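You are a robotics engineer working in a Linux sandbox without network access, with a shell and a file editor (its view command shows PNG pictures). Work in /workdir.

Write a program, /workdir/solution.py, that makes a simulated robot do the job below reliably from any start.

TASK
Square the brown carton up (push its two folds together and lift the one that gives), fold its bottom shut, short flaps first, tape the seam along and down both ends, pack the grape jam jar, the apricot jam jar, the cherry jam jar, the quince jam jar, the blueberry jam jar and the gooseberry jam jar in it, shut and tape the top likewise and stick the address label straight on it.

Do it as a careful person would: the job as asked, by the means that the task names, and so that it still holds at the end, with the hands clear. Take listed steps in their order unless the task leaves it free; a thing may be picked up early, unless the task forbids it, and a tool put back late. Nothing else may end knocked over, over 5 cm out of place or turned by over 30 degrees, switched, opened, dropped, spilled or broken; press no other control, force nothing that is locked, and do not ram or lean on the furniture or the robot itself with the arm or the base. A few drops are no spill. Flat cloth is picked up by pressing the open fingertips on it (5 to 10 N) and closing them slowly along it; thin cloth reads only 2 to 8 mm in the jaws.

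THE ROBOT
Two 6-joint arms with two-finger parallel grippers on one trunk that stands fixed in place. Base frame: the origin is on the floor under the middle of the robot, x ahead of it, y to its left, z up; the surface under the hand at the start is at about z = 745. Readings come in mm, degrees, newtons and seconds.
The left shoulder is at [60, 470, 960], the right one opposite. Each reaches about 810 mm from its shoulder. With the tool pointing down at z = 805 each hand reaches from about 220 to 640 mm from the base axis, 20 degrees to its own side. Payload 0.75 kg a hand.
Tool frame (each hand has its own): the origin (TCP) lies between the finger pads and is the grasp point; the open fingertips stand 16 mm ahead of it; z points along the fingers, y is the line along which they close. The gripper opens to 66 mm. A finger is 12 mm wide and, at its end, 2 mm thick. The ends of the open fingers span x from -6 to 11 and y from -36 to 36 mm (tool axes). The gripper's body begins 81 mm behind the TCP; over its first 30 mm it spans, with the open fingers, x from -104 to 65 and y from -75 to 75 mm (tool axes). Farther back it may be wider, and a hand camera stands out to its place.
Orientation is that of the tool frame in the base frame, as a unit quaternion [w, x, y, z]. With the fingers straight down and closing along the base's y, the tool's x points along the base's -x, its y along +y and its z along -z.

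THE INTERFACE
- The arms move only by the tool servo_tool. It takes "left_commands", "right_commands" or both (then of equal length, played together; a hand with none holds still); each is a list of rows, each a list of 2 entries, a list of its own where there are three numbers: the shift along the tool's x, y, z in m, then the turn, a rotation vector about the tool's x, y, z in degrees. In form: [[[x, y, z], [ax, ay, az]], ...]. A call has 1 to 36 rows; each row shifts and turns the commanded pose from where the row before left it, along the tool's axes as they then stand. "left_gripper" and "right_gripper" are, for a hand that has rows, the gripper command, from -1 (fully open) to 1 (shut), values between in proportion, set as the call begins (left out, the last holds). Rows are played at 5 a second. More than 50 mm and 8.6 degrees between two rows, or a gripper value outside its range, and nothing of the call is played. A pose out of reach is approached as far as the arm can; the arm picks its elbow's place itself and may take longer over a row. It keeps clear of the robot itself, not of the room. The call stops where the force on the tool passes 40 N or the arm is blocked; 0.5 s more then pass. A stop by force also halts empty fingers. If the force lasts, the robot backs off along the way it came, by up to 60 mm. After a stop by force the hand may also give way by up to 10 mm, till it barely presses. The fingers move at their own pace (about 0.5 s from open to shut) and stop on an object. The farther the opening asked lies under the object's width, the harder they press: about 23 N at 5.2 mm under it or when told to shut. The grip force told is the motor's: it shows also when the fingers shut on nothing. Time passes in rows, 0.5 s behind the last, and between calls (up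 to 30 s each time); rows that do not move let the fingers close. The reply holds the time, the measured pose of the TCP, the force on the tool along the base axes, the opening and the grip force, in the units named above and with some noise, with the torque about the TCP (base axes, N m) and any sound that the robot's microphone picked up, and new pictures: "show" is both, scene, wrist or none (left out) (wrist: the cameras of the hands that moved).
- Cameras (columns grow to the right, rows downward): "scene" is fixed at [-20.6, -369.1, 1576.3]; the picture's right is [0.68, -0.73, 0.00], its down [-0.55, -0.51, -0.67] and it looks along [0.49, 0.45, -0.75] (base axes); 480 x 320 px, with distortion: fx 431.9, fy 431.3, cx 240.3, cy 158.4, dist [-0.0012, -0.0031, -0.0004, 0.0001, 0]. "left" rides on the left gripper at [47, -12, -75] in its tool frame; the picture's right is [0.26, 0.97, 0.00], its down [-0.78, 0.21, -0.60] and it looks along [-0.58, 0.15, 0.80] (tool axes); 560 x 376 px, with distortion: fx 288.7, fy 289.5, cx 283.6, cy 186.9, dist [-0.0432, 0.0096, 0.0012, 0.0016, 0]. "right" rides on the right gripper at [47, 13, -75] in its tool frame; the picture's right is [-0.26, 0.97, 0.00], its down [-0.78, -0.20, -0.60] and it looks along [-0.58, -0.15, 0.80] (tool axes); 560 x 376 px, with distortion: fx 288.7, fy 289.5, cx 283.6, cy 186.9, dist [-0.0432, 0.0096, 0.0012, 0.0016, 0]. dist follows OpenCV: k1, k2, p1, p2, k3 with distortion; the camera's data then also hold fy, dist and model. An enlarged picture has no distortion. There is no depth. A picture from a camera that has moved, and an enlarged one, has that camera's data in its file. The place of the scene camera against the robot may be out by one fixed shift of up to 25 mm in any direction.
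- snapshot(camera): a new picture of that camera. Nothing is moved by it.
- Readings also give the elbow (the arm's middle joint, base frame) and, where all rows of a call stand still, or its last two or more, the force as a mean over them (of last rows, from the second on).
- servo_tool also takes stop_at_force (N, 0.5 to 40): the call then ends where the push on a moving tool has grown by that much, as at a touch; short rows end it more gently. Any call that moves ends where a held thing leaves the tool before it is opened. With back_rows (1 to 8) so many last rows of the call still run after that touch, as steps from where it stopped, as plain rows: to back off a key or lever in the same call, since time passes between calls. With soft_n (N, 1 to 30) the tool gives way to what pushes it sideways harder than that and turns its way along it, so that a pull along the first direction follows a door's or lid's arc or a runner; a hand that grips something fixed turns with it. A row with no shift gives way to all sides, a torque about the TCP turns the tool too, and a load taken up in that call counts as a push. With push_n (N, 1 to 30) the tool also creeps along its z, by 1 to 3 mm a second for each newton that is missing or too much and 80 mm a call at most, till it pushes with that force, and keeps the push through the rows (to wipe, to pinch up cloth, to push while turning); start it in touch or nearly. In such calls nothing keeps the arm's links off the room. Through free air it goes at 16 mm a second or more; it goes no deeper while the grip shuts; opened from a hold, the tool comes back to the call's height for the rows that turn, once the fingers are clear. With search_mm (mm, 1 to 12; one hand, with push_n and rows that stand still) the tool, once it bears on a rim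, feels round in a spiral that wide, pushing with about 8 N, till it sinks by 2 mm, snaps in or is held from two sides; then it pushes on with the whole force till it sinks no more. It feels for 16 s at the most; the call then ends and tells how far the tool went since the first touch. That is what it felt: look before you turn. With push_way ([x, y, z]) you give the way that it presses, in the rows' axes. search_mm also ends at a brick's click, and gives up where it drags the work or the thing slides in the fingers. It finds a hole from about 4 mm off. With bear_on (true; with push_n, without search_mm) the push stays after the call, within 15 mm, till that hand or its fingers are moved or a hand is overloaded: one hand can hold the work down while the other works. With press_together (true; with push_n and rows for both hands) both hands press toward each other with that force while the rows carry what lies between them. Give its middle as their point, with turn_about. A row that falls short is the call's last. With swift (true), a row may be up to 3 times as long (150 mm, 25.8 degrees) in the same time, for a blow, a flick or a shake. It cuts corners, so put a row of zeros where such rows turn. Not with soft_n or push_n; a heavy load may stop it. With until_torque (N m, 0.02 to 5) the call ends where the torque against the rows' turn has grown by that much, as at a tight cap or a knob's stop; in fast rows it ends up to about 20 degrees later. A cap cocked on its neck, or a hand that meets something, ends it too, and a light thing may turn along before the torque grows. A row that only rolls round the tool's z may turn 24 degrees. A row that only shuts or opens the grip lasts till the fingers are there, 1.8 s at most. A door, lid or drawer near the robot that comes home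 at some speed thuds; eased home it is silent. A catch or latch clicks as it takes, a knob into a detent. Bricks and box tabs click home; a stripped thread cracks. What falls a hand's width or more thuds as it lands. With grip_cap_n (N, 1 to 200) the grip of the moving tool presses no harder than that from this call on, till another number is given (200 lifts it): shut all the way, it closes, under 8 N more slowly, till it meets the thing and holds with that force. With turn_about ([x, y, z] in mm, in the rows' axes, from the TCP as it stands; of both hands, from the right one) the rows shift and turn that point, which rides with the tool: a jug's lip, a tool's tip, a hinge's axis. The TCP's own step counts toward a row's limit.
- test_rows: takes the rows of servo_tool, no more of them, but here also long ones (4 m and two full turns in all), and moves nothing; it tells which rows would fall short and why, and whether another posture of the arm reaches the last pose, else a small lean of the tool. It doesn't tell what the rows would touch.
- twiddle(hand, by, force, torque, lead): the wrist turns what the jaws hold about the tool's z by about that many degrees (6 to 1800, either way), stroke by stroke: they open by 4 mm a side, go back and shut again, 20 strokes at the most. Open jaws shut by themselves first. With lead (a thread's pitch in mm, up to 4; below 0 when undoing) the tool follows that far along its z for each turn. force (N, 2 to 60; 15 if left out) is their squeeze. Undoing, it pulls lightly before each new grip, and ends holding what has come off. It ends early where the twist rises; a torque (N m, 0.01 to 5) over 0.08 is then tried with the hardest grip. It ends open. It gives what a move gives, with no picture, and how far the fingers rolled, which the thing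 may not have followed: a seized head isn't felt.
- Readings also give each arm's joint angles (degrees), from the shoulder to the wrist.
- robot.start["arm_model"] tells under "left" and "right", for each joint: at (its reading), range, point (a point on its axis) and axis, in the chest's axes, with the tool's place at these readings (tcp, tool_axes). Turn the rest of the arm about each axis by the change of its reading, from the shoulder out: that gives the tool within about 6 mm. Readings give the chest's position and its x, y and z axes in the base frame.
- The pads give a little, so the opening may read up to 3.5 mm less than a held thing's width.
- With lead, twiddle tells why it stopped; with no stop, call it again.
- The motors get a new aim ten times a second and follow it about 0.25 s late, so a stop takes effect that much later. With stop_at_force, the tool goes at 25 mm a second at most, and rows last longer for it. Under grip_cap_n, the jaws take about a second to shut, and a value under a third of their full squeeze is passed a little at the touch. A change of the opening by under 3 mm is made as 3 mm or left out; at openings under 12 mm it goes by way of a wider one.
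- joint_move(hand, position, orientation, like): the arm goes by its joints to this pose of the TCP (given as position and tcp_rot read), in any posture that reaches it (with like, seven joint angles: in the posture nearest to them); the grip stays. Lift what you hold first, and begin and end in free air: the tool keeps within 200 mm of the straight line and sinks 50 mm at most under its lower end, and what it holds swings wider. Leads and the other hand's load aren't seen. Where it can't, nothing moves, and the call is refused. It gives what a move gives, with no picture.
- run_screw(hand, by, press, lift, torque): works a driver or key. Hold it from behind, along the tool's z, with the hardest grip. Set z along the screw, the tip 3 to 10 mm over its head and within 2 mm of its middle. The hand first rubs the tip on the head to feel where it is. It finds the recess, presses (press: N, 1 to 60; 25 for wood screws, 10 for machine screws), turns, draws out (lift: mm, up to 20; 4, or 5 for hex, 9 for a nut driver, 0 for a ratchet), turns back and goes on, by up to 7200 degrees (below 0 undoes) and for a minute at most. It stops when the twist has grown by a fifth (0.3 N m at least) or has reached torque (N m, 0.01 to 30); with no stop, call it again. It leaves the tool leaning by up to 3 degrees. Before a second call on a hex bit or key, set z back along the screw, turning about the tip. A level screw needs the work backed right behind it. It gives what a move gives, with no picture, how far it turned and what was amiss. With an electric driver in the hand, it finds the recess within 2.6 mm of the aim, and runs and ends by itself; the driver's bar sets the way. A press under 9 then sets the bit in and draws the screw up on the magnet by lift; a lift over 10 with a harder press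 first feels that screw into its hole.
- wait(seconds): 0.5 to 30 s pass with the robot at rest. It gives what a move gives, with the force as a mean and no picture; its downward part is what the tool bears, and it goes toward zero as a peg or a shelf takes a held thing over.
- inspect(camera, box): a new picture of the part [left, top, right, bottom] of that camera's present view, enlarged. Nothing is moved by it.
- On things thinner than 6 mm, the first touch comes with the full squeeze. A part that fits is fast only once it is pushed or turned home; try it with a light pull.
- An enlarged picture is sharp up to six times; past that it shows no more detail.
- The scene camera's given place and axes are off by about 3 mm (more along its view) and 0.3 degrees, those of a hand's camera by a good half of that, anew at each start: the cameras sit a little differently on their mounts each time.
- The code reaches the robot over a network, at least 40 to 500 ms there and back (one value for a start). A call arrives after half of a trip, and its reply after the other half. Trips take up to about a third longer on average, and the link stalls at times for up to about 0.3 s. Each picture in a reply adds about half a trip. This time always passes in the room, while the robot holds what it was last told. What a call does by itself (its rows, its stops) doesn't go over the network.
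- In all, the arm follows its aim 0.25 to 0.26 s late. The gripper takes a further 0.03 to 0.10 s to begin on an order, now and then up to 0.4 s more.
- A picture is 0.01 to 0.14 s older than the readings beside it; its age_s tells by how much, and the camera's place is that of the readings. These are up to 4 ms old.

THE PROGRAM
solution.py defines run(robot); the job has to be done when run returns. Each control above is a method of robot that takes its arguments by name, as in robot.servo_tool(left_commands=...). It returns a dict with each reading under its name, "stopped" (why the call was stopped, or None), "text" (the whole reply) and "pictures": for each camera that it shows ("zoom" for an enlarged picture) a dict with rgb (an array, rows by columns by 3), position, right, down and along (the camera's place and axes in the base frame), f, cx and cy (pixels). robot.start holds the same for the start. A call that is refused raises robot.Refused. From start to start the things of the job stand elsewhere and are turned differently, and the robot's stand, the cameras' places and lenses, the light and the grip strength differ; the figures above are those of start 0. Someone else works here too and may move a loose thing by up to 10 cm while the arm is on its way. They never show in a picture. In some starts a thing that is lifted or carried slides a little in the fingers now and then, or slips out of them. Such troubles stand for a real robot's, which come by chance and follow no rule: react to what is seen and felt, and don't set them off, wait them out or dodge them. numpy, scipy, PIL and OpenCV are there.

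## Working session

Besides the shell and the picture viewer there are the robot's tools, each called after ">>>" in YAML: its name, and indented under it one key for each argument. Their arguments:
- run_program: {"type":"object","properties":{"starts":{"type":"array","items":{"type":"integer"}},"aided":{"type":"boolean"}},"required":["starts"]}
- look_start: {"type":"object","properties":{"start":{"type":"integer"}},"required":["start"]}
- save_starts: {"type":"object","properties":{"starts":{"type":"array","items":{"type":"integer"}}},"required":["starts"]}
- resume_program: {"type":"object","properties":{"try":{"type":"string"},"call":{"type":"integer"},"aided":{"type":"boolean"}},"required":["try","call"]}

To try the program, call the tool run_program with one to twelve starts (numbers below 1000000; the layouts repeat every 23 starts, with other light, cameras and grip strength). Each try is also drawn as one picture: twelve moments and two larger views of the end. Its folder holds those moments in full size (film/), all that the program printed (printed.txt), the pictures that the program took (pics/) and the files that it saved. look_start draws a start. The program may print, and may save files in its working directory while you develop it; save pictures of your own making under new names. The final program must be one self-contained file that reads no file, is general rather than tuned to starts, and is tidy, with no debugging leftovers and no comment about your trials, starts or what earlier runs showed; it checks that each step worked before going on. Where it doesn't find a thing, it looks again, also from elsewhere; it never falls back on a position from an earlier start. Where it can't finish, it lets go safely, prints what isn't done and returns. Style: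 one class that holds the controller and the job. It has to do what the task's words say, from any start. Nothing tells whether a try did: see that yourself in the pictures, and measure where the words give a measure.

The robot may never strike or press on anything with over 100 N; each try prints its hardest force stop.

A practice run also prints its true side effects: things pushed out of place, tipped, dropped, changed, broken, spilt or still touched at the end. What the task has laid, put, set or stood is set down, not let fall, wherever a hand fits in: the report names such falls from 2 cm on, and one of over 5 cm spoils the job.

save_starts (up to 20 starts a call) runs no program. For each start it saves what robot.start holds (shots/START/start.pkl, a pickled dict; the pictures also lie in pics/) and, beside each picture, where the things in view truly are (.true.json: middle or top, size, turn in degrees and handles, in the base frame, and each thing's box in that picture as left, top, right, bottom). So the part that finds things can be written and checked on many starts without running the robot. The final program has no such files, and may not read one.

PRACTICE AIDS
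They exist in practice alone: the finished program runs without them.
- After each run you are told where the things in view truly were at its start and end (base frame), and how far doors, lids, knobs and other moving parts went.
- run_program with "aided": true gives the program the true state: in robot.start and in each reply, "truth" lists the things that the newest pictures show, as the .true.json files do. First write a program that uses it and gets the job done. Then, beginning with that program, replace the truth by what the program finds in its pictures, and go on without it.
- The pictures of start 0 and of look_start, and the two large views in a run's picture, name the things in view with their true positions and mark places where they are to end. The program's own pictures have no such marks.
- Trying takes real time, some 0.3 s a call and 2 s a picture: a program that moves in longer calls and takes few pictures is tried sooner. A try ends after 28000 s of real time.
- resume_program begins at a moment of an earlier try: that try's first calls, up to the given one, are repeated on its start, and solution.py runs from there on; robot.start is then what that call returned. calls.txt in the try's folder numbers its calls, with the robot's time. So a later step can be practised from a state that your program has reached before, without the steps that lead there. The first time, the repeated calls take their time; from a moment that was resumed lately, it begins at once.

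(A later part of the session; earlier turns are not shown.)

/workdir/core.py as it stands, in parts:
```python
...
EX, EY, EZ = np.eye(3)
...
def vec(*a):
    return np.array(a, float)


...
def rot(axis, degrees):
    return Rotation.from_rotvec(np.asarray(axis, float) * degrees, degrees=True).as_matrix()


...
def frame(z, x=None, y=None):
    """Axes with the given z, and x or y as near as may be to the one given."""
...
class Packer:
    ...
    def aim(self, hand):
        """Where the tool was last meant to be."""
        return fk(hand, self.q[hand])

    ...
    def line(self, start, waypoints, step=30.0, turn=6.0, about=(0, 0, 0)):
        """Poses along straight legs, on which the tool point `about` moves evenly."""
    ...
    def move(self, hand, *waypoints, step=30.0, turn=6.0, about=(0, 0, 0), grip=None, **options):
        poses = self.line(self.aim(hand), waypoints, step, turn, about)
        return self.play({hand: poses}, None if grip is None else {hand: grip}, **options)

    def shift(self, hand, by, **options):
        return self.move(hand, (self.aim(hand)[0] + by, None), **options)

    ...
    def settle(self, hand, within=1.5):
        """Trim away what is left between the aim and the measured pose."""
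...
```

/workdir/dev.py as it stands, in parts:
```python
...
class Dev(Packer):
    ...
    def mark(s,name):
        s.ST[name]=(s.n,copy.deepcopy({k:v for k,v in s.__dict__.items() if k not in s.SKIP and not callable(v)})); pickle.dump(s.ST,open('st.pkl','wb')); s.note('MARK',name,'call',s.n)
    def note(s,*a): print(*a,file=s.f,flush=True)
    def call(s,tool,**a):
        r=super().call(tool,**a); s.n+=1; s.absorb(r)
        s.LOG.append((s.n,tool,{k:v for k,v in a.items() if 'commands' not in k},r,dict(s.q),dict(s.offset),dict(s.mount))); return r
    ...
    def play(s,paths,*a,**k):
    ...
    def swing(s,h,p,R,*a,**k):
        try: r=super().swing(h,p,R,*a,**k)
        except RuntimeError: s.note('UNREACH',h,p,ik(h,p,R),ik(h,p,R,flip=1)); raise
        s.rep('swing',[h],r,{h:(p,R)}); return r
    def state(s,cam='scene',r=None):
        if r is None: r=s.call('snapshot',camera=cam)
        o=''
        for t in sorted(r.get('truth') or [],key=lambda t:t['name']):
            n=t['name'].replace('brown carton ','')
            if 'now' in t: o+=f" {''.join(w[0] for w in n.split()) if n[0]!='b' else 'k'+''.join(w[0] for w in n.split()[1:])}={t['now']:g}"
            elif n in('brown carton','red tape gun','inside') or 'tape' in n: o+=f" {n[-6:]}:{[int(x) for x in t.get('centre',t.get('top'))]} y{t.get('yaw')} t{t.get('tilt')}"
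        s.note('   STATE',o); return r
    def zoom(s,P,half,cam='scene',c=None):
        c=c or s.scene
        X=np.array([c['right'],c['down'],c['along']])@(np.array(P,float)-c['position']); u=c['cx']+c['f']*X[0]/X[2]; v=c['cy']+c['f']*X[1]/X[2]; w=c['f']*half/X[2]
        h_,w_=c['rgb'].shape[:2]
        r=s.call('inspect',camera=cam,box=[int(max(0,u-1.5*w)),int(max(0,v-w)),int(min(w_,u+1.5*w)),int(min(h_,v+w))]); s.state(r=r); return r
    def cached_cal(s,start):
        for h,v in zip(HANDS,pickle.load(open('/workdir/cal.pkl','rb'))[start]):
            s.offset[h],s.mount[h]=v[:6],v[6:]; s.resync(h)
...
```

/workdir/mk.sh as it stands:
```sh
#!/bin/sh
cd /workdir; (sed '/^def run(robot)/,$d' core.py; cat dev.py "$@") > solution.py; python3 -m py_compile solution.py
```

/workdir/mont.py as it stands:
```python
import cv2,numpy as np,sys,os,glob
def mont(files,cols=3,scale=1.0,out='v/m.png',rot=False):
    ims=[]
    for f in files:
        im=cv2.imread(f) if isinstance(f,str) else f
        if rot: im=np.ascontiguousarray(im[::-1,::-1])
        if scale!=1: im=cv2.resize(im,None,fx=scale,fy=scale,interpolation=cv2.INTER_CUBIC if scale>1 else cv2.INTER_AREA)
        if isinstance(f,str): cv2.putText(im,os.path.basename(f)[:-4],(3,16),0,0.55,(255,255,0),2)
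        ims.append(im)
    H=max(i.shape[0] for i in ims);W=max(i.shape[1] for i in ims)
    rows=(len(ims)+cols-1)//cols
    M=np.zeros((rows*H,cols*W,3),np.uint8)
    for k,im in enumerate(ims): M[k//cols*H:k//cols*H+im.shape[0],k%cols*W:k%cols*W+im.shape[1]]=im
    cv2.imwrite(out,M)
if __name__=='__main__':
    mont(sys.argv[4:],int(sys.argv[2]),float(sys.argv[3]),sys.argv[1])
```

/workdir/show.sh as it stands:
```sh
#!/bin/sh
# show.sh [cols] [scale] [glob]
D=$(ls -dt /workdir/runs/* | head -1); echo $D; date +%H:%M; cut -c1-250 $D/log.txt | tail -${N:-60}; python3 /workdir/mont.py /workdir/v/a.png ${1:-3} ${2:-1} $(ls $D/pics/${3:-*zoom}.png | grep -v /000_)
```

>>> run_program:
  starts: [19]
  aided: true

```text
start 19: the program ran to its end; ended at 11 s after 6 calls; force stops 0; side effects: none; picture: runs/011_start19/film.png
truly, at the start (base frame, mm): grape jam jar middle [599.0, 369.0, 783.0], turned 124.0 degrees; brown carton inside top [440.0, -54.0, 818.0], turned 89.0 degrees; apricot jam jar middle [559.0, 449.0, 783.0], turned 102.0 degrees; cherry jam jar middle [520.0, 330.0, 783.0], turned 136.0 degrees; quince jam jar middle [480.0, 410.0, 783.0], turned 111.0 degrees; blueberry jam jar middle [441.0, 291.0, 783.0], turned 116.0 degrees; gooseberry jam jar middle [401.0, 371.0, 783.0], turned 128.0 degrees; address label middle [484.0, -235.0, 820.0], turned -90.0 degrees; brown carton back top flap middle [317.0, 88.0, 756.0], turned to 0.0 degrees (shut 90.0, open 0.0); brown carton front top flap middle [314.0, -51.0, 747.0], turned to 0.0 degrees (shut 90.0, open 0.0); brown carton back wall middle [401.0, 87.0, 756.0], turned to 178.0 degrees (shut 90.0, open 0.0); brown carton left top flap middle [317.0, -82.0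, 753.0], turned to 0.0 degrees (shut 90.0, open 0.0); brown carton left wall middle [397.0, -83.0, 753.0], turned to 2.0 degrees (shut 90.0, open 0.0); brown carton right wall middle [401.0, 117.0, 749.0], turned to 2.0 degrees (shut 90.0, open 0.0); brown carton back bottom flap middle [484.0, 85.0, 756.0], turned to 0.0 degrees (shut 90.0, open 0.0); brown carton front bottom flap middle [481.0, -55.0, 747.0], turned to 0.0 degrees (shut 90.0, open 0.0)
truly, at the end (base frame, mm): brown carton middle [398.0, -53.0, 747.0], turned 89.0 degrees; grape jam jar middle [599.0, 369.0, 783.0], turned 124.0 degrees; brown carton inside top [440.0, -54.0, 818.0], turned 89.0 degrees; apricot jam jar middle [559.0, 449.0, 783.0], turned 102.0 degrees; cherry jam jar middle [520.0, 330.0, 783.0], turned 136.0 degrees; quince jam jar middle [480.0, 410.0, 783.0], turned 111.0 degrees; blueberry jam jar middle [441.0, 291.0, 783.0], turned 116.0 degrees; gooseberry jam jar middle [401.0, 371.0, 783.0], turned 128.0 degrees; address label middle [484.0, -235.0, 820.0], turned -90.0 degrees; brown carton left top flap middle [317.0, -82.0, 753.0], turned to 0.0 degrees (shut 90.0, open 0.0); brown carton left wall middle [397.0, -83.0, 753.0], turned to 2.0 degrees (shut 90.0, open 0.0); brown carton right wall middle [401.0, 117.0, 749.0], turned to 2.0 degrees (shut 90.0, open 0.0); brown carton back top flap middle [317.0, 88.0, 756.0], turned to 0.0 degrees (shut 90.0, open 0.0); brown carton front top flap middle [314.0, -51.0, 747.0], turned to 0.0 degrees (shut 90.0, open 0.0); brown carton back wall middle [401.0, 87.0, 756.0], turned to 178.0 degrees (shut 90.0, open 0.0); brown carton left bottom flap middle [477.0, -85.0, 753.0], turned to 0.0 degrees (shut 90.0,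 open 0.0)
truly, parts that move: brown carton back top flap turns from 90 (shut) to 0 (open) degrees: 0 at the start, 0 to 0 on the way, 0 at the end; brown carton front top flap turns from 90 (shut) to 0 (open) degrees: 0 at the start, 0 to 0 on the way, 0 at the end; brown carton back wall turns from 90 (shut) to 0 (open) degrees: 178 at the start, 178 to 178 on the way, 178 at the end; brown carton left top flap turns from 90 (shut) to 0 (open) degrees: 0 at the start, 0 to 0 on the way, 0 at the end; brown carton left wall turns from 90 (shut) to 0 (open) degrees: 2 at the start, 2 to 2 on the way, 2 at the end; brown carton right wall turns from 90 (shut) to 0 (open) degrees: 2 at the start, 2 to 2 on the way, 2 at the end; brown carton back bottom flap turns from 90 (shut) to 0 (open) degrees: 0 at the start, 0 to 0 on the way, 0 at the end; brown carton front bottom flap turns from 90 (shut) to 0 (open) degrees: 0 at the start, 0 to 0 on the way, 0 at the end
EXC
```

```bash
cd /workdir && ./show.sh 3 1
```

```text
/workdir/runs/011_start19
00:55
1 swing t2 |l [334 229 886] e[4 -1 6] r[0 0 0] F[2 0 4] w66
2 swing t4 |r [330 -187 879] e[0 3 -1] r[0 0 0] F[6 8 -2] w66
3 play t7 |l [335 204 786] e[0 -1 1] r[0 0 0] F[1 -3 1] w66
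4 play t9 |r [335 -167 785] e[0 3 0] r[0 0 0] F[2 5 0] w66
UNREACH left 4 10 [352.5 205.  785. ] [  43.7   19.   133.6 -136.4    3.4  140.5] [  41.2   19.2  133.1 -220.4    2.9  217.1]
Traceback (most recent call last):
  File "solution.py", line 451, in run
    try: job(b)
         ~~~^^^
  File "solution.py", line 467, in job
    b.move('left',(vec(370,205,785),down(-75,-30))); b.move('right',(vec(370,-170,785),down(75,-30)))
    ~~~~~~^^^^^^^^^^^^^^^^^^^^^^^^^^^^^^^^^^^^^^^^^
  File "solution.py", line 235, in move
    return self.play({hand: poses}, None if grip is None else {hand: grip}, **options)
           ~~~~~~~~~^^^^^^^^^^^^^^^^^^^^^^^^^^^^^^^^^^^^^^^^^^^^^^^^^^^^^^^^^^^^^^^^^^
  File "solution.py", line 428, in play
    r=super().play(paths,*a,**k); s.rep('play',paths,r,{h:v[-1] if v else s.aim(h) for h,v in paths.items()}); return r
  File "solution.py", line 205, in play
    raise RuntimeError(f"the {hand} hand can't reach its place")
RuntimeError: the left hand can't reach its place
```

View /workdir/v/a.png

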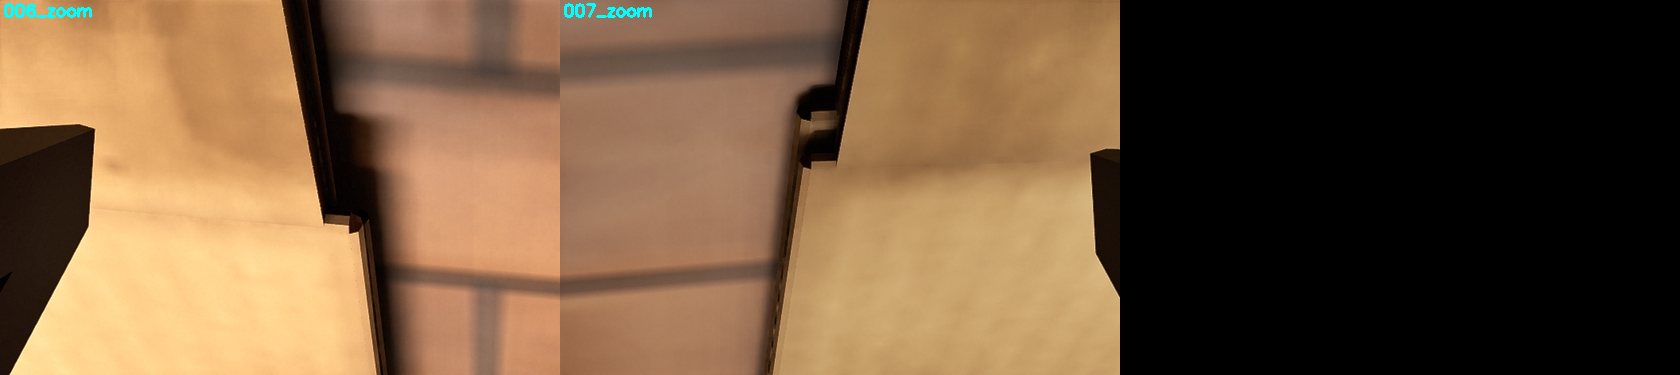

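```bash
cd /workdir && python3 -c "
import cv2,numpy as np
a=cv2.imread('runs/011_start19/pics/006_zoom.png')[140:300,280:440]; b=cv2.imread('runs/011_start19/pics/007_zoom.png')[50:210,180:340]
o=np.hstack([cv2.resize(x[::-1,::-1],None,fx=4,fy=4,interpolation=cv2.INTER_CUBIC) for x in (a,b)])
o=((o/255.)**0.55*255).astype(np.uint8)
cv2.imwrite('v/a.png',o)"; cat runs/011_start19/pics/006_zoom.json
```

```text
{"position": [257.4, 212.8, 830.3], "right": [-0.1015, 0.9763, -0.1912], "down": [0.424, 0.2163, 0.8794], "along": [0.9, 0.0081, -0.436], "f": 1033.8, "cx": 421.3, "cy": 451.9, "age_s": 0.016}
```

View /workdir/v/a.png

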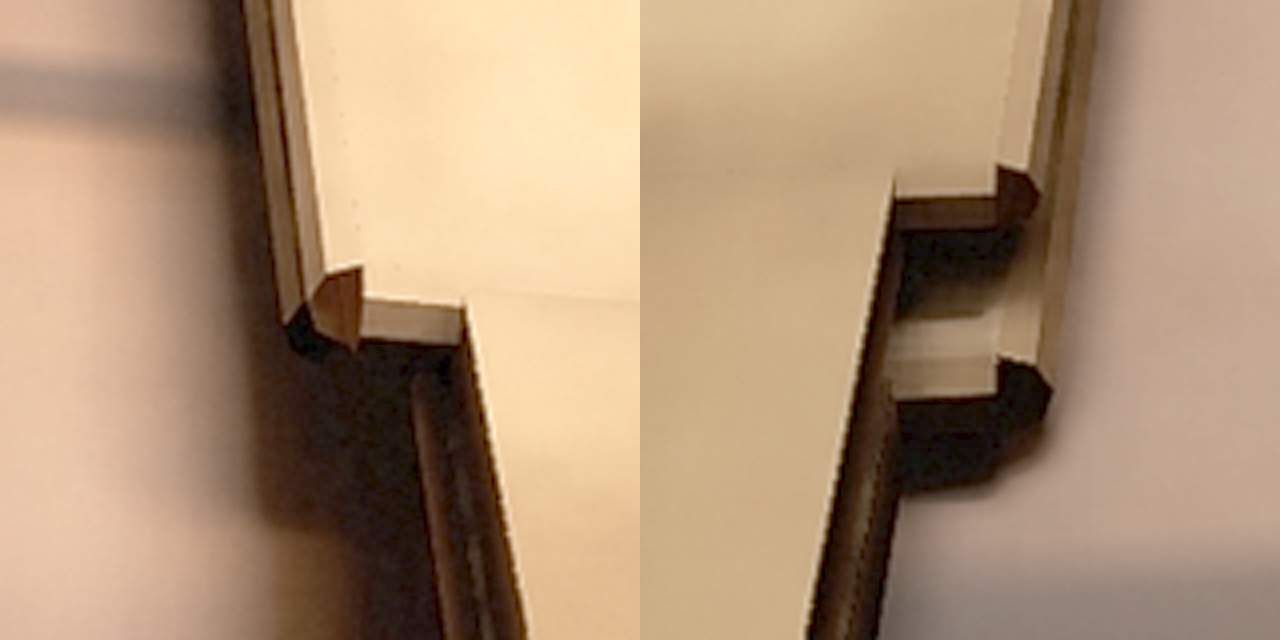

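```bash
cd /workdir && cat > e4.py <<'EOF'
def job(b):
    b.cached_cal(19)
    c=vec(398,-53,745); Rc=rot(EZ,89); ex=Rc[:,0]
    A=c-102*ex+1*EZ; B=c+242*ex+8*EZ
    def tip(d,P,t=35):
        t=np.radians(t); z=d*np.sin(t)-EZ*np.cos(t); R=frame(z,x=Rc[:,1]); return P-16*z,R
    pl=lambda P: tip(-ex,P)
    pr=lambda P: tip(ex,P)
    p,R=pl(B+12*ex+100*EZ); b.swing('left',p,R); p,R=pr(A-12*ex+100*EZ); b.swing('right',p,R)
    b.move('left',pl(B+12*ex+15*EZ),grip=0); b.move('right',pr(A-12*ex+15*EZ),grip=0)
    b.move('left',pl(B+12*ex),step=5); b.move('right',pr(A-12*ex-1*EZ),step=5); b.settle('left',1)
    b.play({'left':b.line(b.aim('left'),[pl(B)],4),'right':b.line(b.aim('right'),[pr(A)],4)})
    b.zoom(c+70*ex+[0,0,50],170)
    b.mark('a')
    for d in (4,8,12,16,20,24):
        r=b.play({'left':b.line(b.aim('left'),[pl(B-d*ex+d*0.2*EZ)],2),'right':b.line(b.aim('right'),[pr(A+d*ex)],2)})
        b.state(r=r)
        if r['stopped'] or b.T['right wall']['now']>5: break
    b.zoom(c+70*ex+[0,0,50],170)
    for i in range(4): b.state(r=b.shift('left',8*EZ,step=2))
    b.zoom(c+70*ex+[0,0,50],170)
EOF
./mk.sh e4.py
```

```text
(no output)
```

>>> run_program:
  starts: [19]
  aided: true

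```text
start 19: the program ran to its end; ended at 40 s after 20 calls; force stops 1, the hardest at 40 N; side effects: jam carton is still touched; jam carton left is still touched; jam label is still touched; picture: runs/012_start19/film.png
truly, at the start (base frame, mm): grape jam jar middle [599.0, 369.0, 783.0], turned 124.0 degrees; brown carton inside top [440.0, -54.0, 818.0], turned 89.0 degrees; apricot jam jar middle [559.0, 449.0, 783.0], turned 102.0 degrees; cherry jam jar middle [520.0, 330.0, 783.0], turned 136.0 degrees; quince jam jar middle [480.0, 410.0, 783.0], turned 111.0 degrees; blueberry jam jar middle [441.0, 291.0, 783.0], turned 116.0 degrees; gooseberry jam jar middle [401.0, 371.0, 783.0], turned 128.0 degrees; address label middle [484.0, -235.0, 820.0], turned -90.0 degrees; brown carton back top flap middle [317.0, 88.0, 756.0], turned to 0.0 degrees (shut 90.0, open 0.0); brown carton front top flap middle [314.0, -51.0, 747.0], turned to 0.0 degrees (shut 90.0, open 0.0); brown carton back wall middle [401.0, 87.0, 756.0], turned to 178.0 degrees (shut 90.0, open 0.0); brown carton left top flap middle [317.0, -82.0, 753.0], turned to 0.0 degrees (shut 90.0, open 0.0); brown carton left wall middle [397.0, -83.0, 753.0], turned to 2.0 degrees (shut 90.0, open 0.0); brown carton right wall middle [401.0, 117.0, 749.0], turned to 2.0 degrees (shut 90.0, open 0.0); brown carton back bottom flap middle [484.0, 85.0, 756.0], turned to 0.0 degrees (shut 90.0, open 0.0); brown carton front bottom flap middle [481.0, -55.0, 747.0], turned to 0.0 degrees (shut 90.0, open 0.0)
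truly, at the end (base frame, mm): brown carton middle [401.0, -53.0, 747.0], turned 87.0 degrees; grape jam jar middle [599.0, 369.0, 783.0], turned 124.0 degrees; brown carton inside top [443.0, -55.0, 819.0], turned 87.0 degrees; apricot jam jar middle [559.0, 449.0, 783.0], turned 102.0 degrees; cherry jam jar middle [520.0, 329.0, 783.0], turned 136.0 degrees; quince jam jar middle [480.0, 410.0, 783.0], turned 111.0 degrees; blueberry jam jar middle [454.0, 282.0, 783.0], turned 121.0 degrees; gooseberry jam jar middle [401.0, 371.0, 783.0], turned 128.0 degrees; address label middle [484.0, -235.0, 820.0], turned -90.0 degrees; brown carton left wall middle [399.0, -83.0, 754.0], turned to 2.0 degrees (shut 90.0, open 0.0); brown carton right wall middle [409.0, 117.0, 749.0], turned to 2.0 degrees (shut 90.0, open 0.0); brown carton left bottom flap middle [479.0, -87.0, 754.0], turned to 0.0 degrees (shut 90.0, open 0.0); brown carton left top flap middle [319.0, -80.0, 754.0], turned to 0.0 degrees (shut 90.0, open 0.0); brown carton back wall middle [407.0, 86.0, 755.0], turned to 178.0 degrees (shut 90.0, open 0.0); brown carton right bottom flap middle [489.0, 113.0, 749.0], turned to -0.0 degrees (shut 90.0, open 0.0); brown carton front bottom flap middle [484.0, -57.0, 747.0], turned to 0.1 degrees (shut 90.0, open 0.0)
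truly, parts that move: brown carton back top flap turns from 90 (shut) to 0 (open) degrees: 0 at the start, 0 to 0 on the way, 0 at the end; brown carton front top flap turns from 90 (shut) to 0 (open) degrees: 0 at the start, 0 to 0 on the way, 0 at the end; brown carton back wall turns from 90 (shut) to 0 (open) degrees: 178 at the start, 177.7 to 178 on the way, 178 at the end; brown carton left top flap turns from 90 (shut) to 0 (open) degrees: 0 at the start, 0 to 0 on the way, 0 at the end; brown carton left wall turns from 90 (shut) to 0 (open) degrees: 2 at the start, 2 to 2.3 on the way, 2 at the end; brown carton right wall turns from 90 (shut) to 0 (open) degrees: 2 at the start, 2 to 2.3 on the way, 2 at the end; brown carton back bottom flap turns from 90 (shut) to 0 (open) degrees: 0 at the start, 0 to 0 on the way, 0 at the end; brown carton front bottom flap turns from 90 (shut) to 0 (open) degrees: 0 at the start, 0 to 0.1 on the way, 0.1 at the end
```

```bash
cd /workdir && ./show.sh 3 1
```

```text
/workdir/runs/012_start19
00:57
1 swing t2 |l [408 211 873] e[5 1 7] r[0 -1 0] F[2 0 4] w66
2 swing t5 |r [397 -174 856] e[1 3 -3] r[0 0 0] F[8 6 -3] w66
3 play t7 |l [403 213 784] e[0 2 3] r[0 0 0] F[-6 3 2] w0
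4 play t9 |r [395 -174 776] e[0 2 2] r[0 0 0] F[-1 1 1] w0
5 play t11 |l [403 211 766] e[1 1 0] r[0 0 0] F[-1 2 0] w0
6 play t13 |r [395 -174 759] e[-1 2 1] r[0 0 1] F[-2 1 -1] w0
7 play t15 |l [403 211 766] e[0 1 0] r[0 0 0] F[-1 0 -1] w0
8 play t18 |l [404 200 766] e[2 2 0] r[0 0 0] F[-1 3 1] w0 |r [396 -166 758] e[0 -2 -1] r[0 0 0] F[-4 -3 1] w0
   STATE  kw=178 fbf=0 inside:[440, -54, 818] y89.0 tNone lbf=0 ltf=0 lw=2 rbf=-0 rw=2
MARK a call 9
10 play t20 |l [407 200 767] e[5 6 0] r[0 0 1] F[0 4 3] w0 |r [397 -166 758] e[0 -6 -2] r[0 0 -1] F[-10 -9 7] w0
   STATE  kw=178 fbf=0 inside:[440, -54, 819] y88.0 tNone lbf=0 ltf=0 lw=2 rbf=-0 rw=2
11 play t23 |l [408 200 767] e[5 10 -1] r[0 0 1] F[-2 7 3] w0 |r [397 -166 757] e[0 -9 -2] r[0 1 -1] F[-12 -11 8] w0
   STATE  kw=178 fbf=0 inside:[441, -55, 819] y88.0 tNone lbf=0 ltf=0 lw=2 rbf=-0 rw=2
12 play t25 |l [411 200 768] e[9 14 -1] r[1 0 2] F[0 8 3] w0 |r [397 -165 757] e[1 -13 -2] r[-1 1 -1] F[-16 -16 10] w0
   STATE  kw=177.8 fbf=0 inside:[442, -55, 819] y88.0 tNone lbf=0 ltf=0 lw=2.2 rbf=-0 rw=2.2
13 play t27 |l [413 200 768] e[11 18 -1] r[1 0 2] F[-2 11 4] w0 |r [398 -166 756] e[1 -18 -3] r[-1 1 -2] F[-20 -19 14] w0
   STATE  kw=177.7 fbf=0.1 inside:[443, -55, 819] y87.0 tNone lbf=0 ltf=0 lw=2.3 rbf=-0 rw=2.3
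14 play t28 |l [414 200 767] e[12 22 -3] r[1 0 2] F[0 0 0] w0 |r [397 -165 757] e[1 -21 -2] r[-1 2 -2] F[-5 -3 5] w0 STOP stopped in row 3 (right hand): the force on the tool passed its limit at 40 N (the readings are from after the stop); the comman
   STATE  kw=177.7 fbf=0.1 inside:[443, -55, 819] y87.0 tNone lbf=0 ltf=0 lw=2.3 rbf=-0 rw=2.3
   STATE  kw=177.7 fbf=0.1 inside:[443, -55, 819] y87.0 tNone lbf=0 ltf=0 lw=2.3 rbf=-0 rw=2.3
16 play t31 |l [417 198 782] e[3 -2 7] r[-1 -1 0] F[-4 1 0] w0 [stops so far: 1, the hardest at 40 N]
   STATE  kw=178 fbf=0.1 inside:[443, -55, 819] y87.0 tNone lbf=0 ltf=0 lw=2 rbf=-0 rw=2
17 play t34 |l [419 197 792] e[5 -3 9] r[-1 -1 0] F[1 0 -1] w0 [stops so far: 1, the hardest at 40 N]
   STATE  kw=178 fbf=0.1 inside:[443, -55, 819] y87.0 tNone lbf=0 ltf=0 lw=2 rbf=-0 rw=2
18 play t36 |l [419 197 800] e[5 -3 9] r[-1 -1 0] F[2 -1 -2] w0 [stops so far: 1, the hardest at 40 N]
   STATE  kw=178 fbf=0.1 inside:[443, -55, 819] y87.0 tNone lbf=0 ltf=0 lw=2 rbf=-0 rw=2
19 play t39 |l [417 198 806] e[4 -2 7] r[-1 -1 0] F[-1 0 -2] w0 [stops so far: 1, the hardest at 40 N]
   STATE  kw=178 fbf=0.1 inside:[443, -55, 819] y87.0 tNone lbf=0 ltf=0 lw=2 rbf=-0 rw=2
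   STATE  kw=178 fbf=0.1 inside:[443, -55, 819] y87.0 tNone lbf=0 ltf=0 lw=2 rbf=-0 rw=2
```

View /workdir/v/a.png

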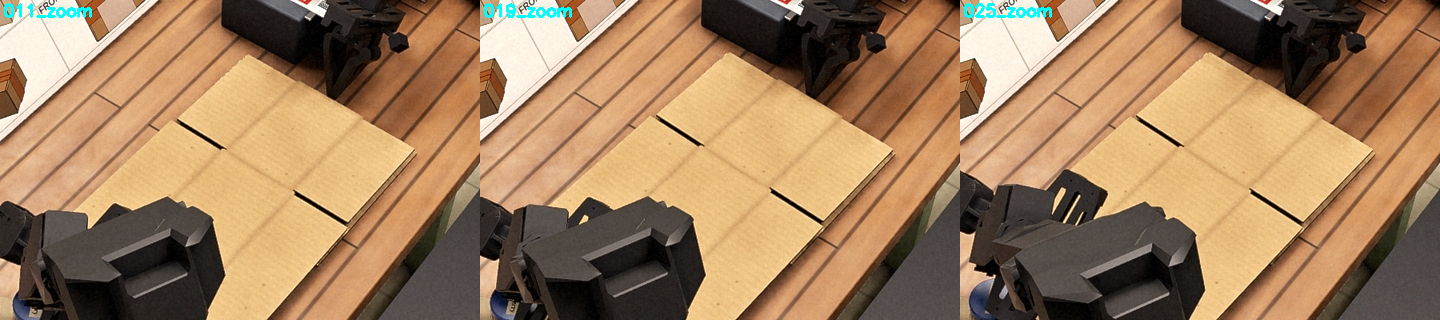

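```bash
cd /workdir && cat > e4.py <<'EOF'
def job(b):
    b.cached_cal(19)
    c=vec(398,-53,745); Rc=rot(EZ,89); ex=Rc[:,0]
    A=c-102*ex+1*EZ; B=c+242*ex+8*EZ
    def tip(d,P,t=25):
        t=np.radians(t); z=d*np.sin(t)-EZ*np.cos(t); R=frame(z,x=-Rc[:,1]); return P-16*z,R
    pl=lambda P: tip(-ex,P)
    pr=lambda P: tip(ex,P)
    p,R=pl(B+12*ex+100*EZ); b.swing('left',p,R); p,R=pr(A-12*ex+100*EZ); b.swing('right',p,R)
    b.move('left',pl(B+12*ex+15*EZ),grip=0); b.move('right',pr(A-12*ex+15*EZ),grip=0)
    b.move('left',pl(B+12*ex),step=5); b.move('right',pr(A-12*ex-1*EZ),step=5); b.settle('left',1)
    b.play({'left':b.line(b.aim('left'),[pl(B)],4),'right':b.line(b.aim('right'),[pr(A)],4)})
    b.mark('a')
    for d,u in ((8,0),(16,3),(20,8),(22,14),(24,20),(26,28),(28,36),(30,44),(34,52)):
        r=b.play({'left':b.line(b.aim('left'),[pl(B-d*ex+u*EZ)],2),'right':b.line(b.aim('right'),[pr(A+min(d,18)*ex)],2)})
        b.state(r=r)
        if r['stopped']: break
    b.zoom(c+70*ex+[0,0,50],170)
EOF
./mk.sh e4.py
```

```text
(no output)
```

>>> run_program:
  starts: [19]
  aided: true

```text
start 19: the program ran to its end; ended at 46 s after 19 calls; force stops 0; side effects: jam label is still touched; jam carton is still touched; jam carton left is still touched; jam carton right is still touched; picture: runs/013_start19/film.png
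truly, at the start (base frame, mm): grape jam jar middle [599.0, 369.0, 783.0], turned 124.0 degrees; brown carton inside top [440.0, -54.0, 818.0], turned 89.0 degrees; apricot jam jar middle [559.0, 449.0, 783.0], turned 102.0 degrees; cherry jam jar middle [520.0, 330.0, 783.0], turned 136.0 degrees; quince jam jar middle [480.0, 410.0, 783.0], turned 111.0 degrees; blueberry jam jar middle [441.0, 291.0, 783.0], turned 116.0 degrees; gooseberry jam jar middle [401.0, 371.0, 783.0], turned 128.0 degrees; address label middle [484.0, -235.0, 820.0], turned -90.0 degrees; brown carton back top flap middle [317.0, 88.0, 756.0], turned to 0.0 degrees (shut 90.0, open 0.0); brown carton front top flap middle [314.0, -51.0, 747.0], turned to 0.0 degrees (shut 90.0, open 0.0); brown carton back wall middle [401.0, 87.0, 756.0], turned to 178.0 degrees (shut 90.0, open 0.0); brown carton left top flap middle [317.0, -82.0, 753.0], turned to 0.0 degrees (shut 90.0, open 0.0); brown carton left wall middle [397.0, -83.0, 753.0], turned to 2.0 degrees (shut 90.0, open 0.0); brown carton right wall middle [401.0, 117.0, 749.0], turned to 2.0 degrees (shut 90.0, open 0.0); brown carton back bottom flap middle [484.0, 85.0, 756.0], turned to 0.0 degrees (shut 90.0, open 0.0); brown carton front bottom flap middle [481.0, -55.0, 747.0], turned to 0.0 degrees (shut 90.0, open 0.0)
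truly, at the end (base frame, mm): brown carton middle [409.0, -55.0, 760.0], turned 88.0 degrees; grape jam jar middle [599.0, 369.0, 783.0], turned 124.0 degrees; brown carton inside top [451.0, -66.0, 831.0], turned 88.0 degrees; apricot jam jar middle [559.0, 449.0, 783.0], turned 102.0 degrees; cherry jam jar middle [520.0, 329.0, 783.0], turned 136.0 degrees; quince jam jar middle [480.0, 410.0, 783.0], turned 111.0 degrees; blueberry jam jar middle [449.0, 288.0, 783.0], turned 118.0 degrees; gooseberry jam jar middle [402.0, 371.0, 783.0], turned 128.0 degrees; address label middle [484.0, -235.0, 820.0], turned -90.0 degrees; brown carton left wall middle [408.0, -85.0, 762.0], turned to 2.0 degrees (shut 90.0, open 0.0); brown carton right wall middle [416.0, 113.0, 784.0], turned to 2.0 degrees (shut 90.0, open 0.0); brown carton left bottom flap middle [488.0, -89.0, 762.0], turned to 0.0 degrees (shut 90.0, open 0.0); brown carton back wall middle [415.0, 83.0, 787.0], turned to 178.0 degrees (shut 90.0, open 0.0); brown carton left top flap middle [328.0, -82.0, 762.0], turned to 0.0 degrees (shut 90.0, open 0.0); brown carton right bottom flap middle [496.0, 110.0, 784.0], turned to -0.0 degrees (shut 90.0, open 0.0); label feeder middle [510.0, -235.0, 782.0], turned -90.0 degrees
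truly, parts that move: brown carton back top flap turns from 90 (shut) to 0 (open) degrees: 0 at the start, 0 to 0 on the way, 0 at the end; brown carton front top flap turns from 90 (shut) to 0 (open) degrees: 0 at the start, 0 to 0 on the way, 0 at the end; brown carton back wall turns from 90 (shut) to 0 (open) degrees: 178 at the start, 178 to 178 on the way, 178 at the end; brown carton left top flap turns from 90 (shut) to 0 (open) degrees: 0 at the start, 0 to 0 on the way, 0 at the end; brown carton left wall turns from 90 (shut) to 0 (open) degrees: 2 at the start, 2 to 2 on the way, 2 at the end; brown carton right wall turns from 90 (shut) to 0 (open) degrees: 2 at the start, 2 to 2 on the way, 2 at the end; brown carton back bottom flap turns from 90 (shut) to 0 (open) degrees: 0 at the start, 0 to 0 on the way, 0 at the end; brown carton front bottom flap turns from 90 (shut) to 0 (open) degrees: 0 at the start, 0 to 0 on the way, 0 at the end
```

```bash
cd /workdir && ./show.sh 3 1
```

```text
/workdir/runs/013_start19
00:59
1 swing t4 |l [405 203 873] e[2 -4 5] r[-1 -1 0] F[2 -2 2] w66
2 swing t8 |r [397 -171 857] e[1 3 -3] r[0 0 0] F[8 6 -4] w66
3 play t10 |l [402 208 783] e[0 0 1] r[0 0 0] F[1 -2 0] w0
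4 play t12 |r [395 -173 777] e[-1 1 2] r[0 0 0] F[-1 -1 -1] w0
5 play t15 |l [404 207 774] e[2 -1 6] r[0 0 0] F[-5 2 10] w0
6 play t17 |r [396 -171 761] e[0 3 1] r[0 0 1] F[0 2 -2] w0
7 play t19 |l [405 207 773] e[2 -1 6] r[0 -1 0] F[-5 2 15] w0
8 play t20 |l [405 206 772] e[2 -1 5] r[0 -1 0] F[-6 3 20] w0
9 play t23 |l [400 200 760] e[-2 4 -8] r[1 0 0] F[-4 3 1] w0 |r [397 -163 760] e[1 -2 0] r[0 0 0] F[-1 -2 -2] w0
MARK a call 9
10 play t25 |l [401 198 759] e[-1 10 -8] r[1 1 0] F[-8 9 5] w0 |r [399 -162 759] e[3 -9 -2] r[0 0 -1] F[-4 -7 -1] w0
   STATE  ktf=0 kw=178 fbf=0 inside:[440, -53, 819] y89.0 tNone lbf=0 ltf=0 lw=2 rbf=-0 rw=2
11 play t28 |l [405 198 760] e[3 19 -11] r[1 1 1] F[-7 12 6] w0 |r [404 -162 757] e[8 -16 -3] r[-1 0 -1] F[0 -10 3] w0
   STATE  ktf=0 kw=178 inside:[445, -53, 819] y89.0 tNone lbf=0 ltf=0 lw=2 rbf=-0 rw=2
12 play t30 |l [408 198 762] e[6 22 -14] r[2 1 1] F[-4 13 1] w0 |r [405 -162 757] e[9 -18 -3] r[-1 0 -1] F[-4 -13 4] w0
   STATE  ktf=0 kw=178 inside:[447, -53, 819] y89.0 tNone lbf=0 ltf=0 lw=2 rbf=-0 rw=2
13 play t32 |l [409 198 764] e[7 24 -17] r[2 1 2] F[5 10 -4] w0 |r [406 -161 758] e[9 -18 -3] r[-1 0 -1] F[-4 -12 1] w0
   STATE  ktf=0 kw=178 inside:[448, -54, 820] y89.0 tNone lbf=0 ltf=0 lw=2 rbf=-0 rw=2
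14 play t35 |l [410 198 771] e[8 26 -17] r[2 1 1] F[0 12 -1] w0 |r [406 -162 758] e[9 -18 -3] r[-1 0 -1] F[-4 -12 2] w0
   STATE  kw=178 fbf=0 inside:[448, -56, 821] y89.0 tNone lbf=0 ltf=0 lw=2 rbf=-0 rw=2
15 play t37 |l [412 196 779] e[11 26 -16] r[2 1 2] F[7 10 -1] w0 |r [406 -163 757] e[10 -19 -3] r[-1 0 -1] F[-4 -13 3] w0
   STATE  kw=178 fbf=0 inside:[449, -59, 824] y88.0 tNone lbf=0 ltf=0 lw=2 rbf=-0 rw=2
16 play t40 |l [414 195 788] e[12 27 -16] r[2 1 2] F[4 12 -3] w0 |r [407 -164 757] e[11 -20 -3] r[-1 0 -2] F[-3 -13 3] w0
   STATE  kw=178 fbf=0 inside:[450, -61, 826] y88.0 tNone lbf=0 ltf=0 lw=2 rbf=-0 rw=2
17 play t42 |l [416 194 797] e[14 28 -15] r[2 1 2] F[6 12 0] w0 |r [407 -164 757] e[10 -20 -3] r[-1 0 -1] F[-2 -14 2] w0
   STATE  kw=178 fbf=0 inside:[450, -64, 829] y88.0 tNone lbf=0 ltf=0 lw=2 rbf=-0 rw=2
18 play t45 |l [417 193 805] e[15 32 -15] r[2 1 2] F[4 13 1] w0 |r [407 -164 757] e[10 -21 -4] r[-1 0 -2] F[-2 -13 3] w0
   STATE  kw=178 fbf=0 inside:[451, -66, 831] y88.0 tNone lbf=0 ltf=0 lw=2 rbf=-0 rw=2
   STATE  kw=178 fbf=0 inside:[451, -66, 831] y88.0 tNone lbf=0 ltf=0 lw=2 rbf=-0 rw=2
```

```bash
cd /workdir && cat > e4.py <<'EOF'
def tip(d,P,t,x):
    t=np.radians(t); z=d*np.sin(t)-EZ*np.cos(t); R=frame(z,x=x); return P-16*z,R
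def both(b,l,r,step=30,**k): return b.play({'left':b.line(b.aim('left'),l,step),'right':b.line(b.aim('right'),r,step)},**k)
def job(b):
    ex=EY
    if 'RESUME' not in globals():
        b.cached_cal(19)
        c=vec(398,-53,745); A=c-102*ex+1*EZ; B=c+242*ex+1*EZ+4*EX
        pl=lambda P: tip(-ex,P,0,-EX); pr=lambda P: tip(ex,P,0,-EX)
        b.swing('left',*pl(B+12*ex+100*EZ)); b.swing('right',*pr(A-12*ex+100*EZ))
        both(b,[pl(B+12*ex+15*EZ)],[pr(A-12*ex+15*EZ)],grips={'left':0,'right':0})
        both(b,[pl(B+12*ex),pl(B-5*ex)],[pr(A-12*ex),pr(A+5*ex)],5)
        A=A-100*EX; B=B-104*EX
        both(b,[pl(B-5*ex)],[pr(A+5*ex)],10)
        both(b,[pl(B+12*ex),pl(B+12*ex+30*EZ)],[pr(A-12*ex),pr(A-12*ex+30*EZ)],10)
        b.state(); b.mark('a')
    t=b.T['left wall']; Rc=rot(EZ,b.T['inside']['yaw']); ex=Rc[:,0]; c=vec(*t['pivot'])-40*ex; c[2]=745
    b.note(c,ex)
    A=c-102*ex+1*EZ; B=c+242*ex+8*EZ
    pl=lambda P: tip(-ex,P,35,Rc[:,1]); pr=lambda P: tip(ex,P,35,Rc[:,1])
    both(b,[pl(B+12*ex+15*EZ)],[pr(A-12*ex+15*EZ)])
    both(b,[pl(B+12*ex),pl(B)],[pr(A-12*ex),pr(A)],4)
    for d,u in ((6,0),(12,2),(16,5),(18,9),(20,14),(22,20),(24,28),(26,36),(28,44),(32,52)):
        r=both(b,[pl(B-d*ex+u*EZ)],[pr(A+min(d,16)*ex)],2)
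        b.state(r=r)
        if r['stopped']: break
    b.zoom(c+70*ex+[0,0,50],170)
EOF
./mk.sh e4.py
```

```text
(no output)
```

>>> run_program:
  starts: [19]
  aided: true

```text
start 19: the program ran to its end; ended at 48 s after 20 calls; force stops 0; side effects: jam carton is still touched; jam carton right is still touched; jam carton back is still touched; jam carton left is still touched; picture: runs/014_start19/film.png
truly, at the start (base frame, mm): grape jam jar middle [599.0, 369.0, 783.0], turned 124.0 degrees; brown carton inside top [440.0, -54.0, 818.0], turned 89.0 degrees; apricot jam jar middle [559.0, 449.0, 783.0], turned 102.0 degrees; cherry jam jar middle [520.0, 330.0, 783.0], turned 136.0 degrees; quince jam jar middle [480.0, 410.0, 783.0], turned 111.0 degrees; blueberry jam jar middle [441.0, 291.0, 783.0], turned 116.0 degrees; gooseberry jam jar middle [401.0, 371.0, 783.0], turned 128.0 degrees; address label middle [484.0, -235.0, 820.0], turned -90.0 degrees; brown carton back top flap middle [317.0, 88.0, 756.0], turned to 0.0 degrees (shut 90.0, open 0.0); brown carton front top flap middle [314.0, -51.0, 747.0], turned to 0.0 degrees (shut 90.0, open 0.0); brown carton back wall middle [401.0, 87.0, 756.0], turned to 178.0 degrees (shut 90.0, open 0.0); brown carton left top flap middle [317.0, -82.0, 753.0], turned to 0.0 degrees (shut 90.0, open 0.0); brown carton left wall middle [397.0, -83.0, 753.0], turned to 2.0 degrees (shut 90.0, open 0.0); brown carton right wall middle [401.0, 117.0, 749.0], turned to 2.0 degrees (shut 90.0, open 0.0); brown carton back bottom flap middle [484.0, 85.0, 756.0], turned to 0.0 degrees (shut 90.0, open 0.0); brown carton front bottom flap middle [481.0, -55.0, 747.0],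 turned to 0.0 degrees (shut 90.0, open 0.0)
truly, at the end (base frame, mm): brown carton middle [359.0, -68.0, 747.0], turned 85.0 degrees; grape jam jar middle [599.0, 369.0, 783.0], turned 124.0 degrees; brown carton inside top [401.0, -72.0, 818.0], turned 85.0 degrees; apricot jam jar middle [559.0, 449.0, 783.0], turned 102.0 degrees; cherry jam jar middle [520.0, 330.0, 783.0], turned 136.0 degrees; quince jam jar middle [480.0, 410.0, 783.0], turned 111.0 degrees; blueberry jam jar middle [441.0, 291.0, 783.0], turned 116.0 degrees; gooseberry jam jar middle [401.0, 371.0, 783.0], turned 128.0 degrees; address label middle [484.0, -235.0, 820.0], turned -90.0 degrees; brown carton left wall middle [356.0, -104.0, 777.0], turned to 22.4 degrees (shut 90.0, open 0.0); brown carton right wall middle [373.0, 97.0, 774.0], turned to 22.4 degrees (shut 90.0, open 0.0); brown carton left bottom flap middle [436.0, -110.0, 776.0], turned to 1.3 degrees (shut 90.0, open 0.0); brown carton back wall middle [370.0, 61.0, 804.0], turned to 157.6 degrees (shut 90.0, open 0.0); brown carton left top flap middle [277.0, -98.0, 777.0], turned to 0.4 degrees (shut 90.0, open 0.0); brown carton right bottom flap middle [452.0, 90.0, 774.0], turned to -0.0 degrees (shut 90.0, open 0.0); brown carton right top flap middle [293.0, 103.0, 774.0], turned to -0.0 degrees (shut 90.0, open 0.0)
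truly, parts that move: brown carton back top flap turns from 90 (shut) to 0 (open) degrees: 0 at the start, 0 to 0.5 on the way, 0.5 at the end; brown carton front top flap turns from 90 (shut) to 0 (open) degrees: 0 at the start, 0 to 0 on the way, 0 at the end; brown carton back wall turns from 90 (shut) to 0 (open) degrees: 178 at the start, 157.6 to 178 on the way, 157.6 at the end; brown carton left top flap turns from 90 (shut) to 0 (open) degrees: 0 at the start, 0 to 0.4 on the way, 0.4 at the end; brown carton left wall turns from 90 (shut) to 0 (open) degrees: 2 at the start, 2 to 22.4 on the way, 22.4 at the end; brown carton right wall turns from 90 (shut) to 0 (open) degrees: 2 at the start, 2 to 22.4 on the way, 22.4 at the end; brown carton back bottom flap turns from 90 (shut) to 0 (open) degrees: 0 at the start, 0 to 0 on the way, 0 at the end; brown carton front bottom flap turns from 90 (shut) to 0 (open) degrees: 0 at the start, 0 to 0.1 on the way, 0 at the end
```

```bash
cd /workdir && ./show.sh 3 1
```

```text
/workdir/runs/014_start19
01:02
1 swing t2 |l [401 203 866] e[-1 2 4] r[0 0 0] F[-8 6 1] w66
2 swing t4 |r [398 -164 858] e[0 3 -4] r[0 0 0] F[8 9 -2] w66
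3 play t6 |l [401 202 778] e[-1 1 1] r[0 0 0] F[-2 2 -1] w0 |r [398 -165 780] e[0 2 3] r[0 0 0] F[2 2 1] w0
4 play t9 |l [404 188 764] e[2 4 2] r[0 0 0] F[-5 4 0] w0 |r [399 -153 763] e[1 -3 1] r[0 0 0] F[-4 -6 2] w0
5 play t13 |l [298 186 763] e[0 2 1] r[0 0 0] F[-3 5 0] w0 |r [303 -150 764] e[5 0 2] r[0 -1 0] F[4 2 2] w0
6 play t16 |l [298 201 793] e[0 0 1] r[0 0 0] F[-1 1 0] w0 |r [299 -167 791] e[1 0 -1] r[0 0 0] F[1 1 -2] w0
   STATE  ktf=0.5 kw=178 fbf=0 ftf=0 inside:[394, -73, 818] y86.0 tNone lbf=0 ltf=0.4 lw=2 rw=2
MARK a call 7
[351.2 -70.9 745. ] [0.1 1.  0. ]
8 play t19 |l [370 193 781] e[1 1 -1] r[0 0 0] F[-1 0 -1] w0 |r [344 -194 775] e[1 0 1] r[0 0 0] F[3 1 -1] w0
9 play t22 |l [369 182 765] e[1 2 -1] r[0 0 0] F[-2 2 -2] w0 |r [343 -184 757] e[-1 -2 -2] r[0 0 0] F[-4 -2 -1] w0
10 play t24 |l [371 182 765] e[2 8 -1] r[1 0 1] F[-5 8 2] w0 |r [346 -182 757] e[2 -6 -2] r[-1 0 -1] F[-3 -6 0] w0
   STATE  kbf=0 kw=178 fbf=0 inside:[394, -73, 819] y86.0 tNone lbf=0 ltf=0.4 lw=2 rbf=-0 rw=2
11 play t27 |l [375 182 766] e[7 14 -2] r[1 0 1] F[0 10 2] w0 |r [347 -181 757] e[3 -11 -2] r[-1 0 -1] F[-4 -11 6] w0
   STATE  kbf=0 kw=178 fbf=0.1 inside:[396, -73, 819] y86.0 tNone lbf=0 ltf=0.4 lw=2 rbf=-0 rw=2
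12 play t29 |l [377 183 766] e[9 19 -5] r[1 0 2] F[-3 12 0] w0 |r [349 -180 757] e[4 -15 -3] r[-1 0 -1] F[-5 -14 7] w0
   STATE  kbf=0 kw=177.8 fbf=0.1 inside:[398, -72, 818] y86.0 tNone lbf=0 ltf=0.4 lw=2.2 rbf=-0 rw=2.2
13 play t31 |l [378 182 769] e[10 21 -6] r[1 0 2] F[2 10 -3] w0 |r [349 -181 756] e[5 -15 -3] r[-1 0 -1] F[-5 -13 7] w0
   STATE  kbf=0 kw=176.8 fbf=0.1 inside:[399, -72, 818] y86.0 tNone lbf=0 ltf=0.4 lw=3.2 rbf=-0 rw=3.2
14 play t33 |l [379 182 773] e[12 23 -7] r[1 0 2] F[0 12 -2] w0 |r [350 -180 757] e[6 -15 -2] r[-1 0 -1] F[-5 -15 7] w0
   STATE  kbf=0 kw=175.1 fbf=0.1 inside:[399, -72, 818] y86.0 tNone lbf=0 ltf=0.4 lw=4.9 rbf=-0 rw=4.9
15 play t36 |l [381 181 780] e[14 24 -6] r[1 0 2] F[0 15 2] w0 |r [350 -180 757] e[6 -15 -2] r[-1 0 -1] F[-4 -13 5] w0
   STATE  kbf=0 kw=172.1 fbf=0.1 inside:[400, -72, 818] y86.0 tNone lbf=0.1 ltf=0.4 lw=7.9 rbf=-0 rw=7.9
16 play t39 |l [381 181 786] e[14 25 -8] r[2 0 2] F[6 15 -2] w0 |r [350 -180 757] e[6 -15 -2] r[-1 0 -1] F[-2 -13 5] w0
   STATE  kbf=0 kw=169.6 fbf=0.1 inside:[400, -72, 818] y85.0 tNone lbf=0.3 ltf=0.4 lw=10.4 rbf=-0 rw=10.4
17 play t41 |l [381 179 796] e[14 25 -6] r[1 0 2] F[0 15 0] w0 |r [351 -180 757] e[7 -14 -2] r[-1 0 -1] F[-3 -13 4] w0
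   STATE  kbf=0 kw=165.6 fbf=0.1 inside:[401, -72, 818] y85.0 tNone lbf=0.6 ltf=0.4 lw=14.4 rbf=-0 rw=14.4
18 play t44 |l [382 177 804] e[15 25 -6] r[1 0 2] F[4 14 0] w0 |r [351 -180 757] e[7 -14 -2] r[-1 0 -1] F[-4 -13 4] w0
   STATE  kbf=0 kw=162 fbf=0.1 inside:[401, -72, 818] y85.0 tNone lbf=0.9 ltf=0.4 lw=18 rbf=-0 rw=18
19 play t47 |l [381 173 814] e[15 25 -4] r[1 0 2] F[-3 19 4] w0 |r [351 -180 756] e[6 -15 -3] r[-1 0 -1] F[-3 -10 4] w0
   STATE  kbf=0 kw=157.6 fbf=0 inside:[401, -72, 818] y85.0 tNone lbf=1.3 ltf=0.4 lw=22.4 rbf=-0 rw=22.4
   STATE  carton:[359, -68, 747] y85.0 t0 kw=157.6 inside:[401, -72, 818] y85.0 tNone lbf=1.3 ltf=0.4 lw=22.4 rbf=-0 rtf=-0 rw=22.4
```

```bash
cd /workdir
cat > e4.py <<'EOF'
RESUME=('014_start19','a')
def tip(d,P,t,x):
    t=np.radians(t); z=d*np.sin(t)-EZ*np.cos(t); R=frame(z,x=x); return P-16*z,R
def both(b,l,r,step=30,**k): return b.play({'left':b.line(b.aim('left'),l,step),'right':b.line(b.aim('right'),r,step)},**k)
def job(b):
    t=b.T['left wall']; Rc=rot(EZ,b.T['inside']['yaw']); ex=Rc[:,0]; c=vec(*t['pivot'])-40*ex; c[2]=745
    A=c-102*ex+1*EZ; B=c+242*ex+8*EZ
    pl=lambda P: tip(-ex,P,35,Rc[:,1]); pr=lambda P: tip(ex,P,35,Rc[:,1])
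    both(b,[pl(B+12*ex+15*EZ)],[pr(A-12*ex+15*EZ)])
    both(b,[pl(B+12*ex),pl(B)],[pr(A-12*ex),pr(A)],4)
    b.state(r=both(b,[pl(B-16*ex+3*EZ)],[pr(A+16*ex)],2))
    def arc(th,over,r=142): return c+(100+r*np.cos(np.radians(th))-over)*ex+(3+r*np.sin(np.radians(th)))*EZ
    b.state(r=both(b,[pl(arc(10,20))],[pr(A+16*ex)],2))
    b.state(r=both(b,[pl(arc(20,10))],[pr(A+8*ex)],4))
    for th,o in ((30,4),(40,0),(50,0),(60,0),(70,0),(80,0)):
        b.state(r=both(b,[pl(arc(th,o,140))],[pr(A+2*ex)],6))
    b.zoom(c+70*ex+[0,0,50],200)
    b.mark('b')
    b.state(r=b.shift('left',30*ex,step=5))
    b.state(r=b.shift('left',30*ex,step=5))
    b.state(r=b.call('wait',seconds=10))
    b.zoom(c+70*ex+[0,0,50],200)
EOF
./mk.sh e4.py
```

```text
(no output)
```

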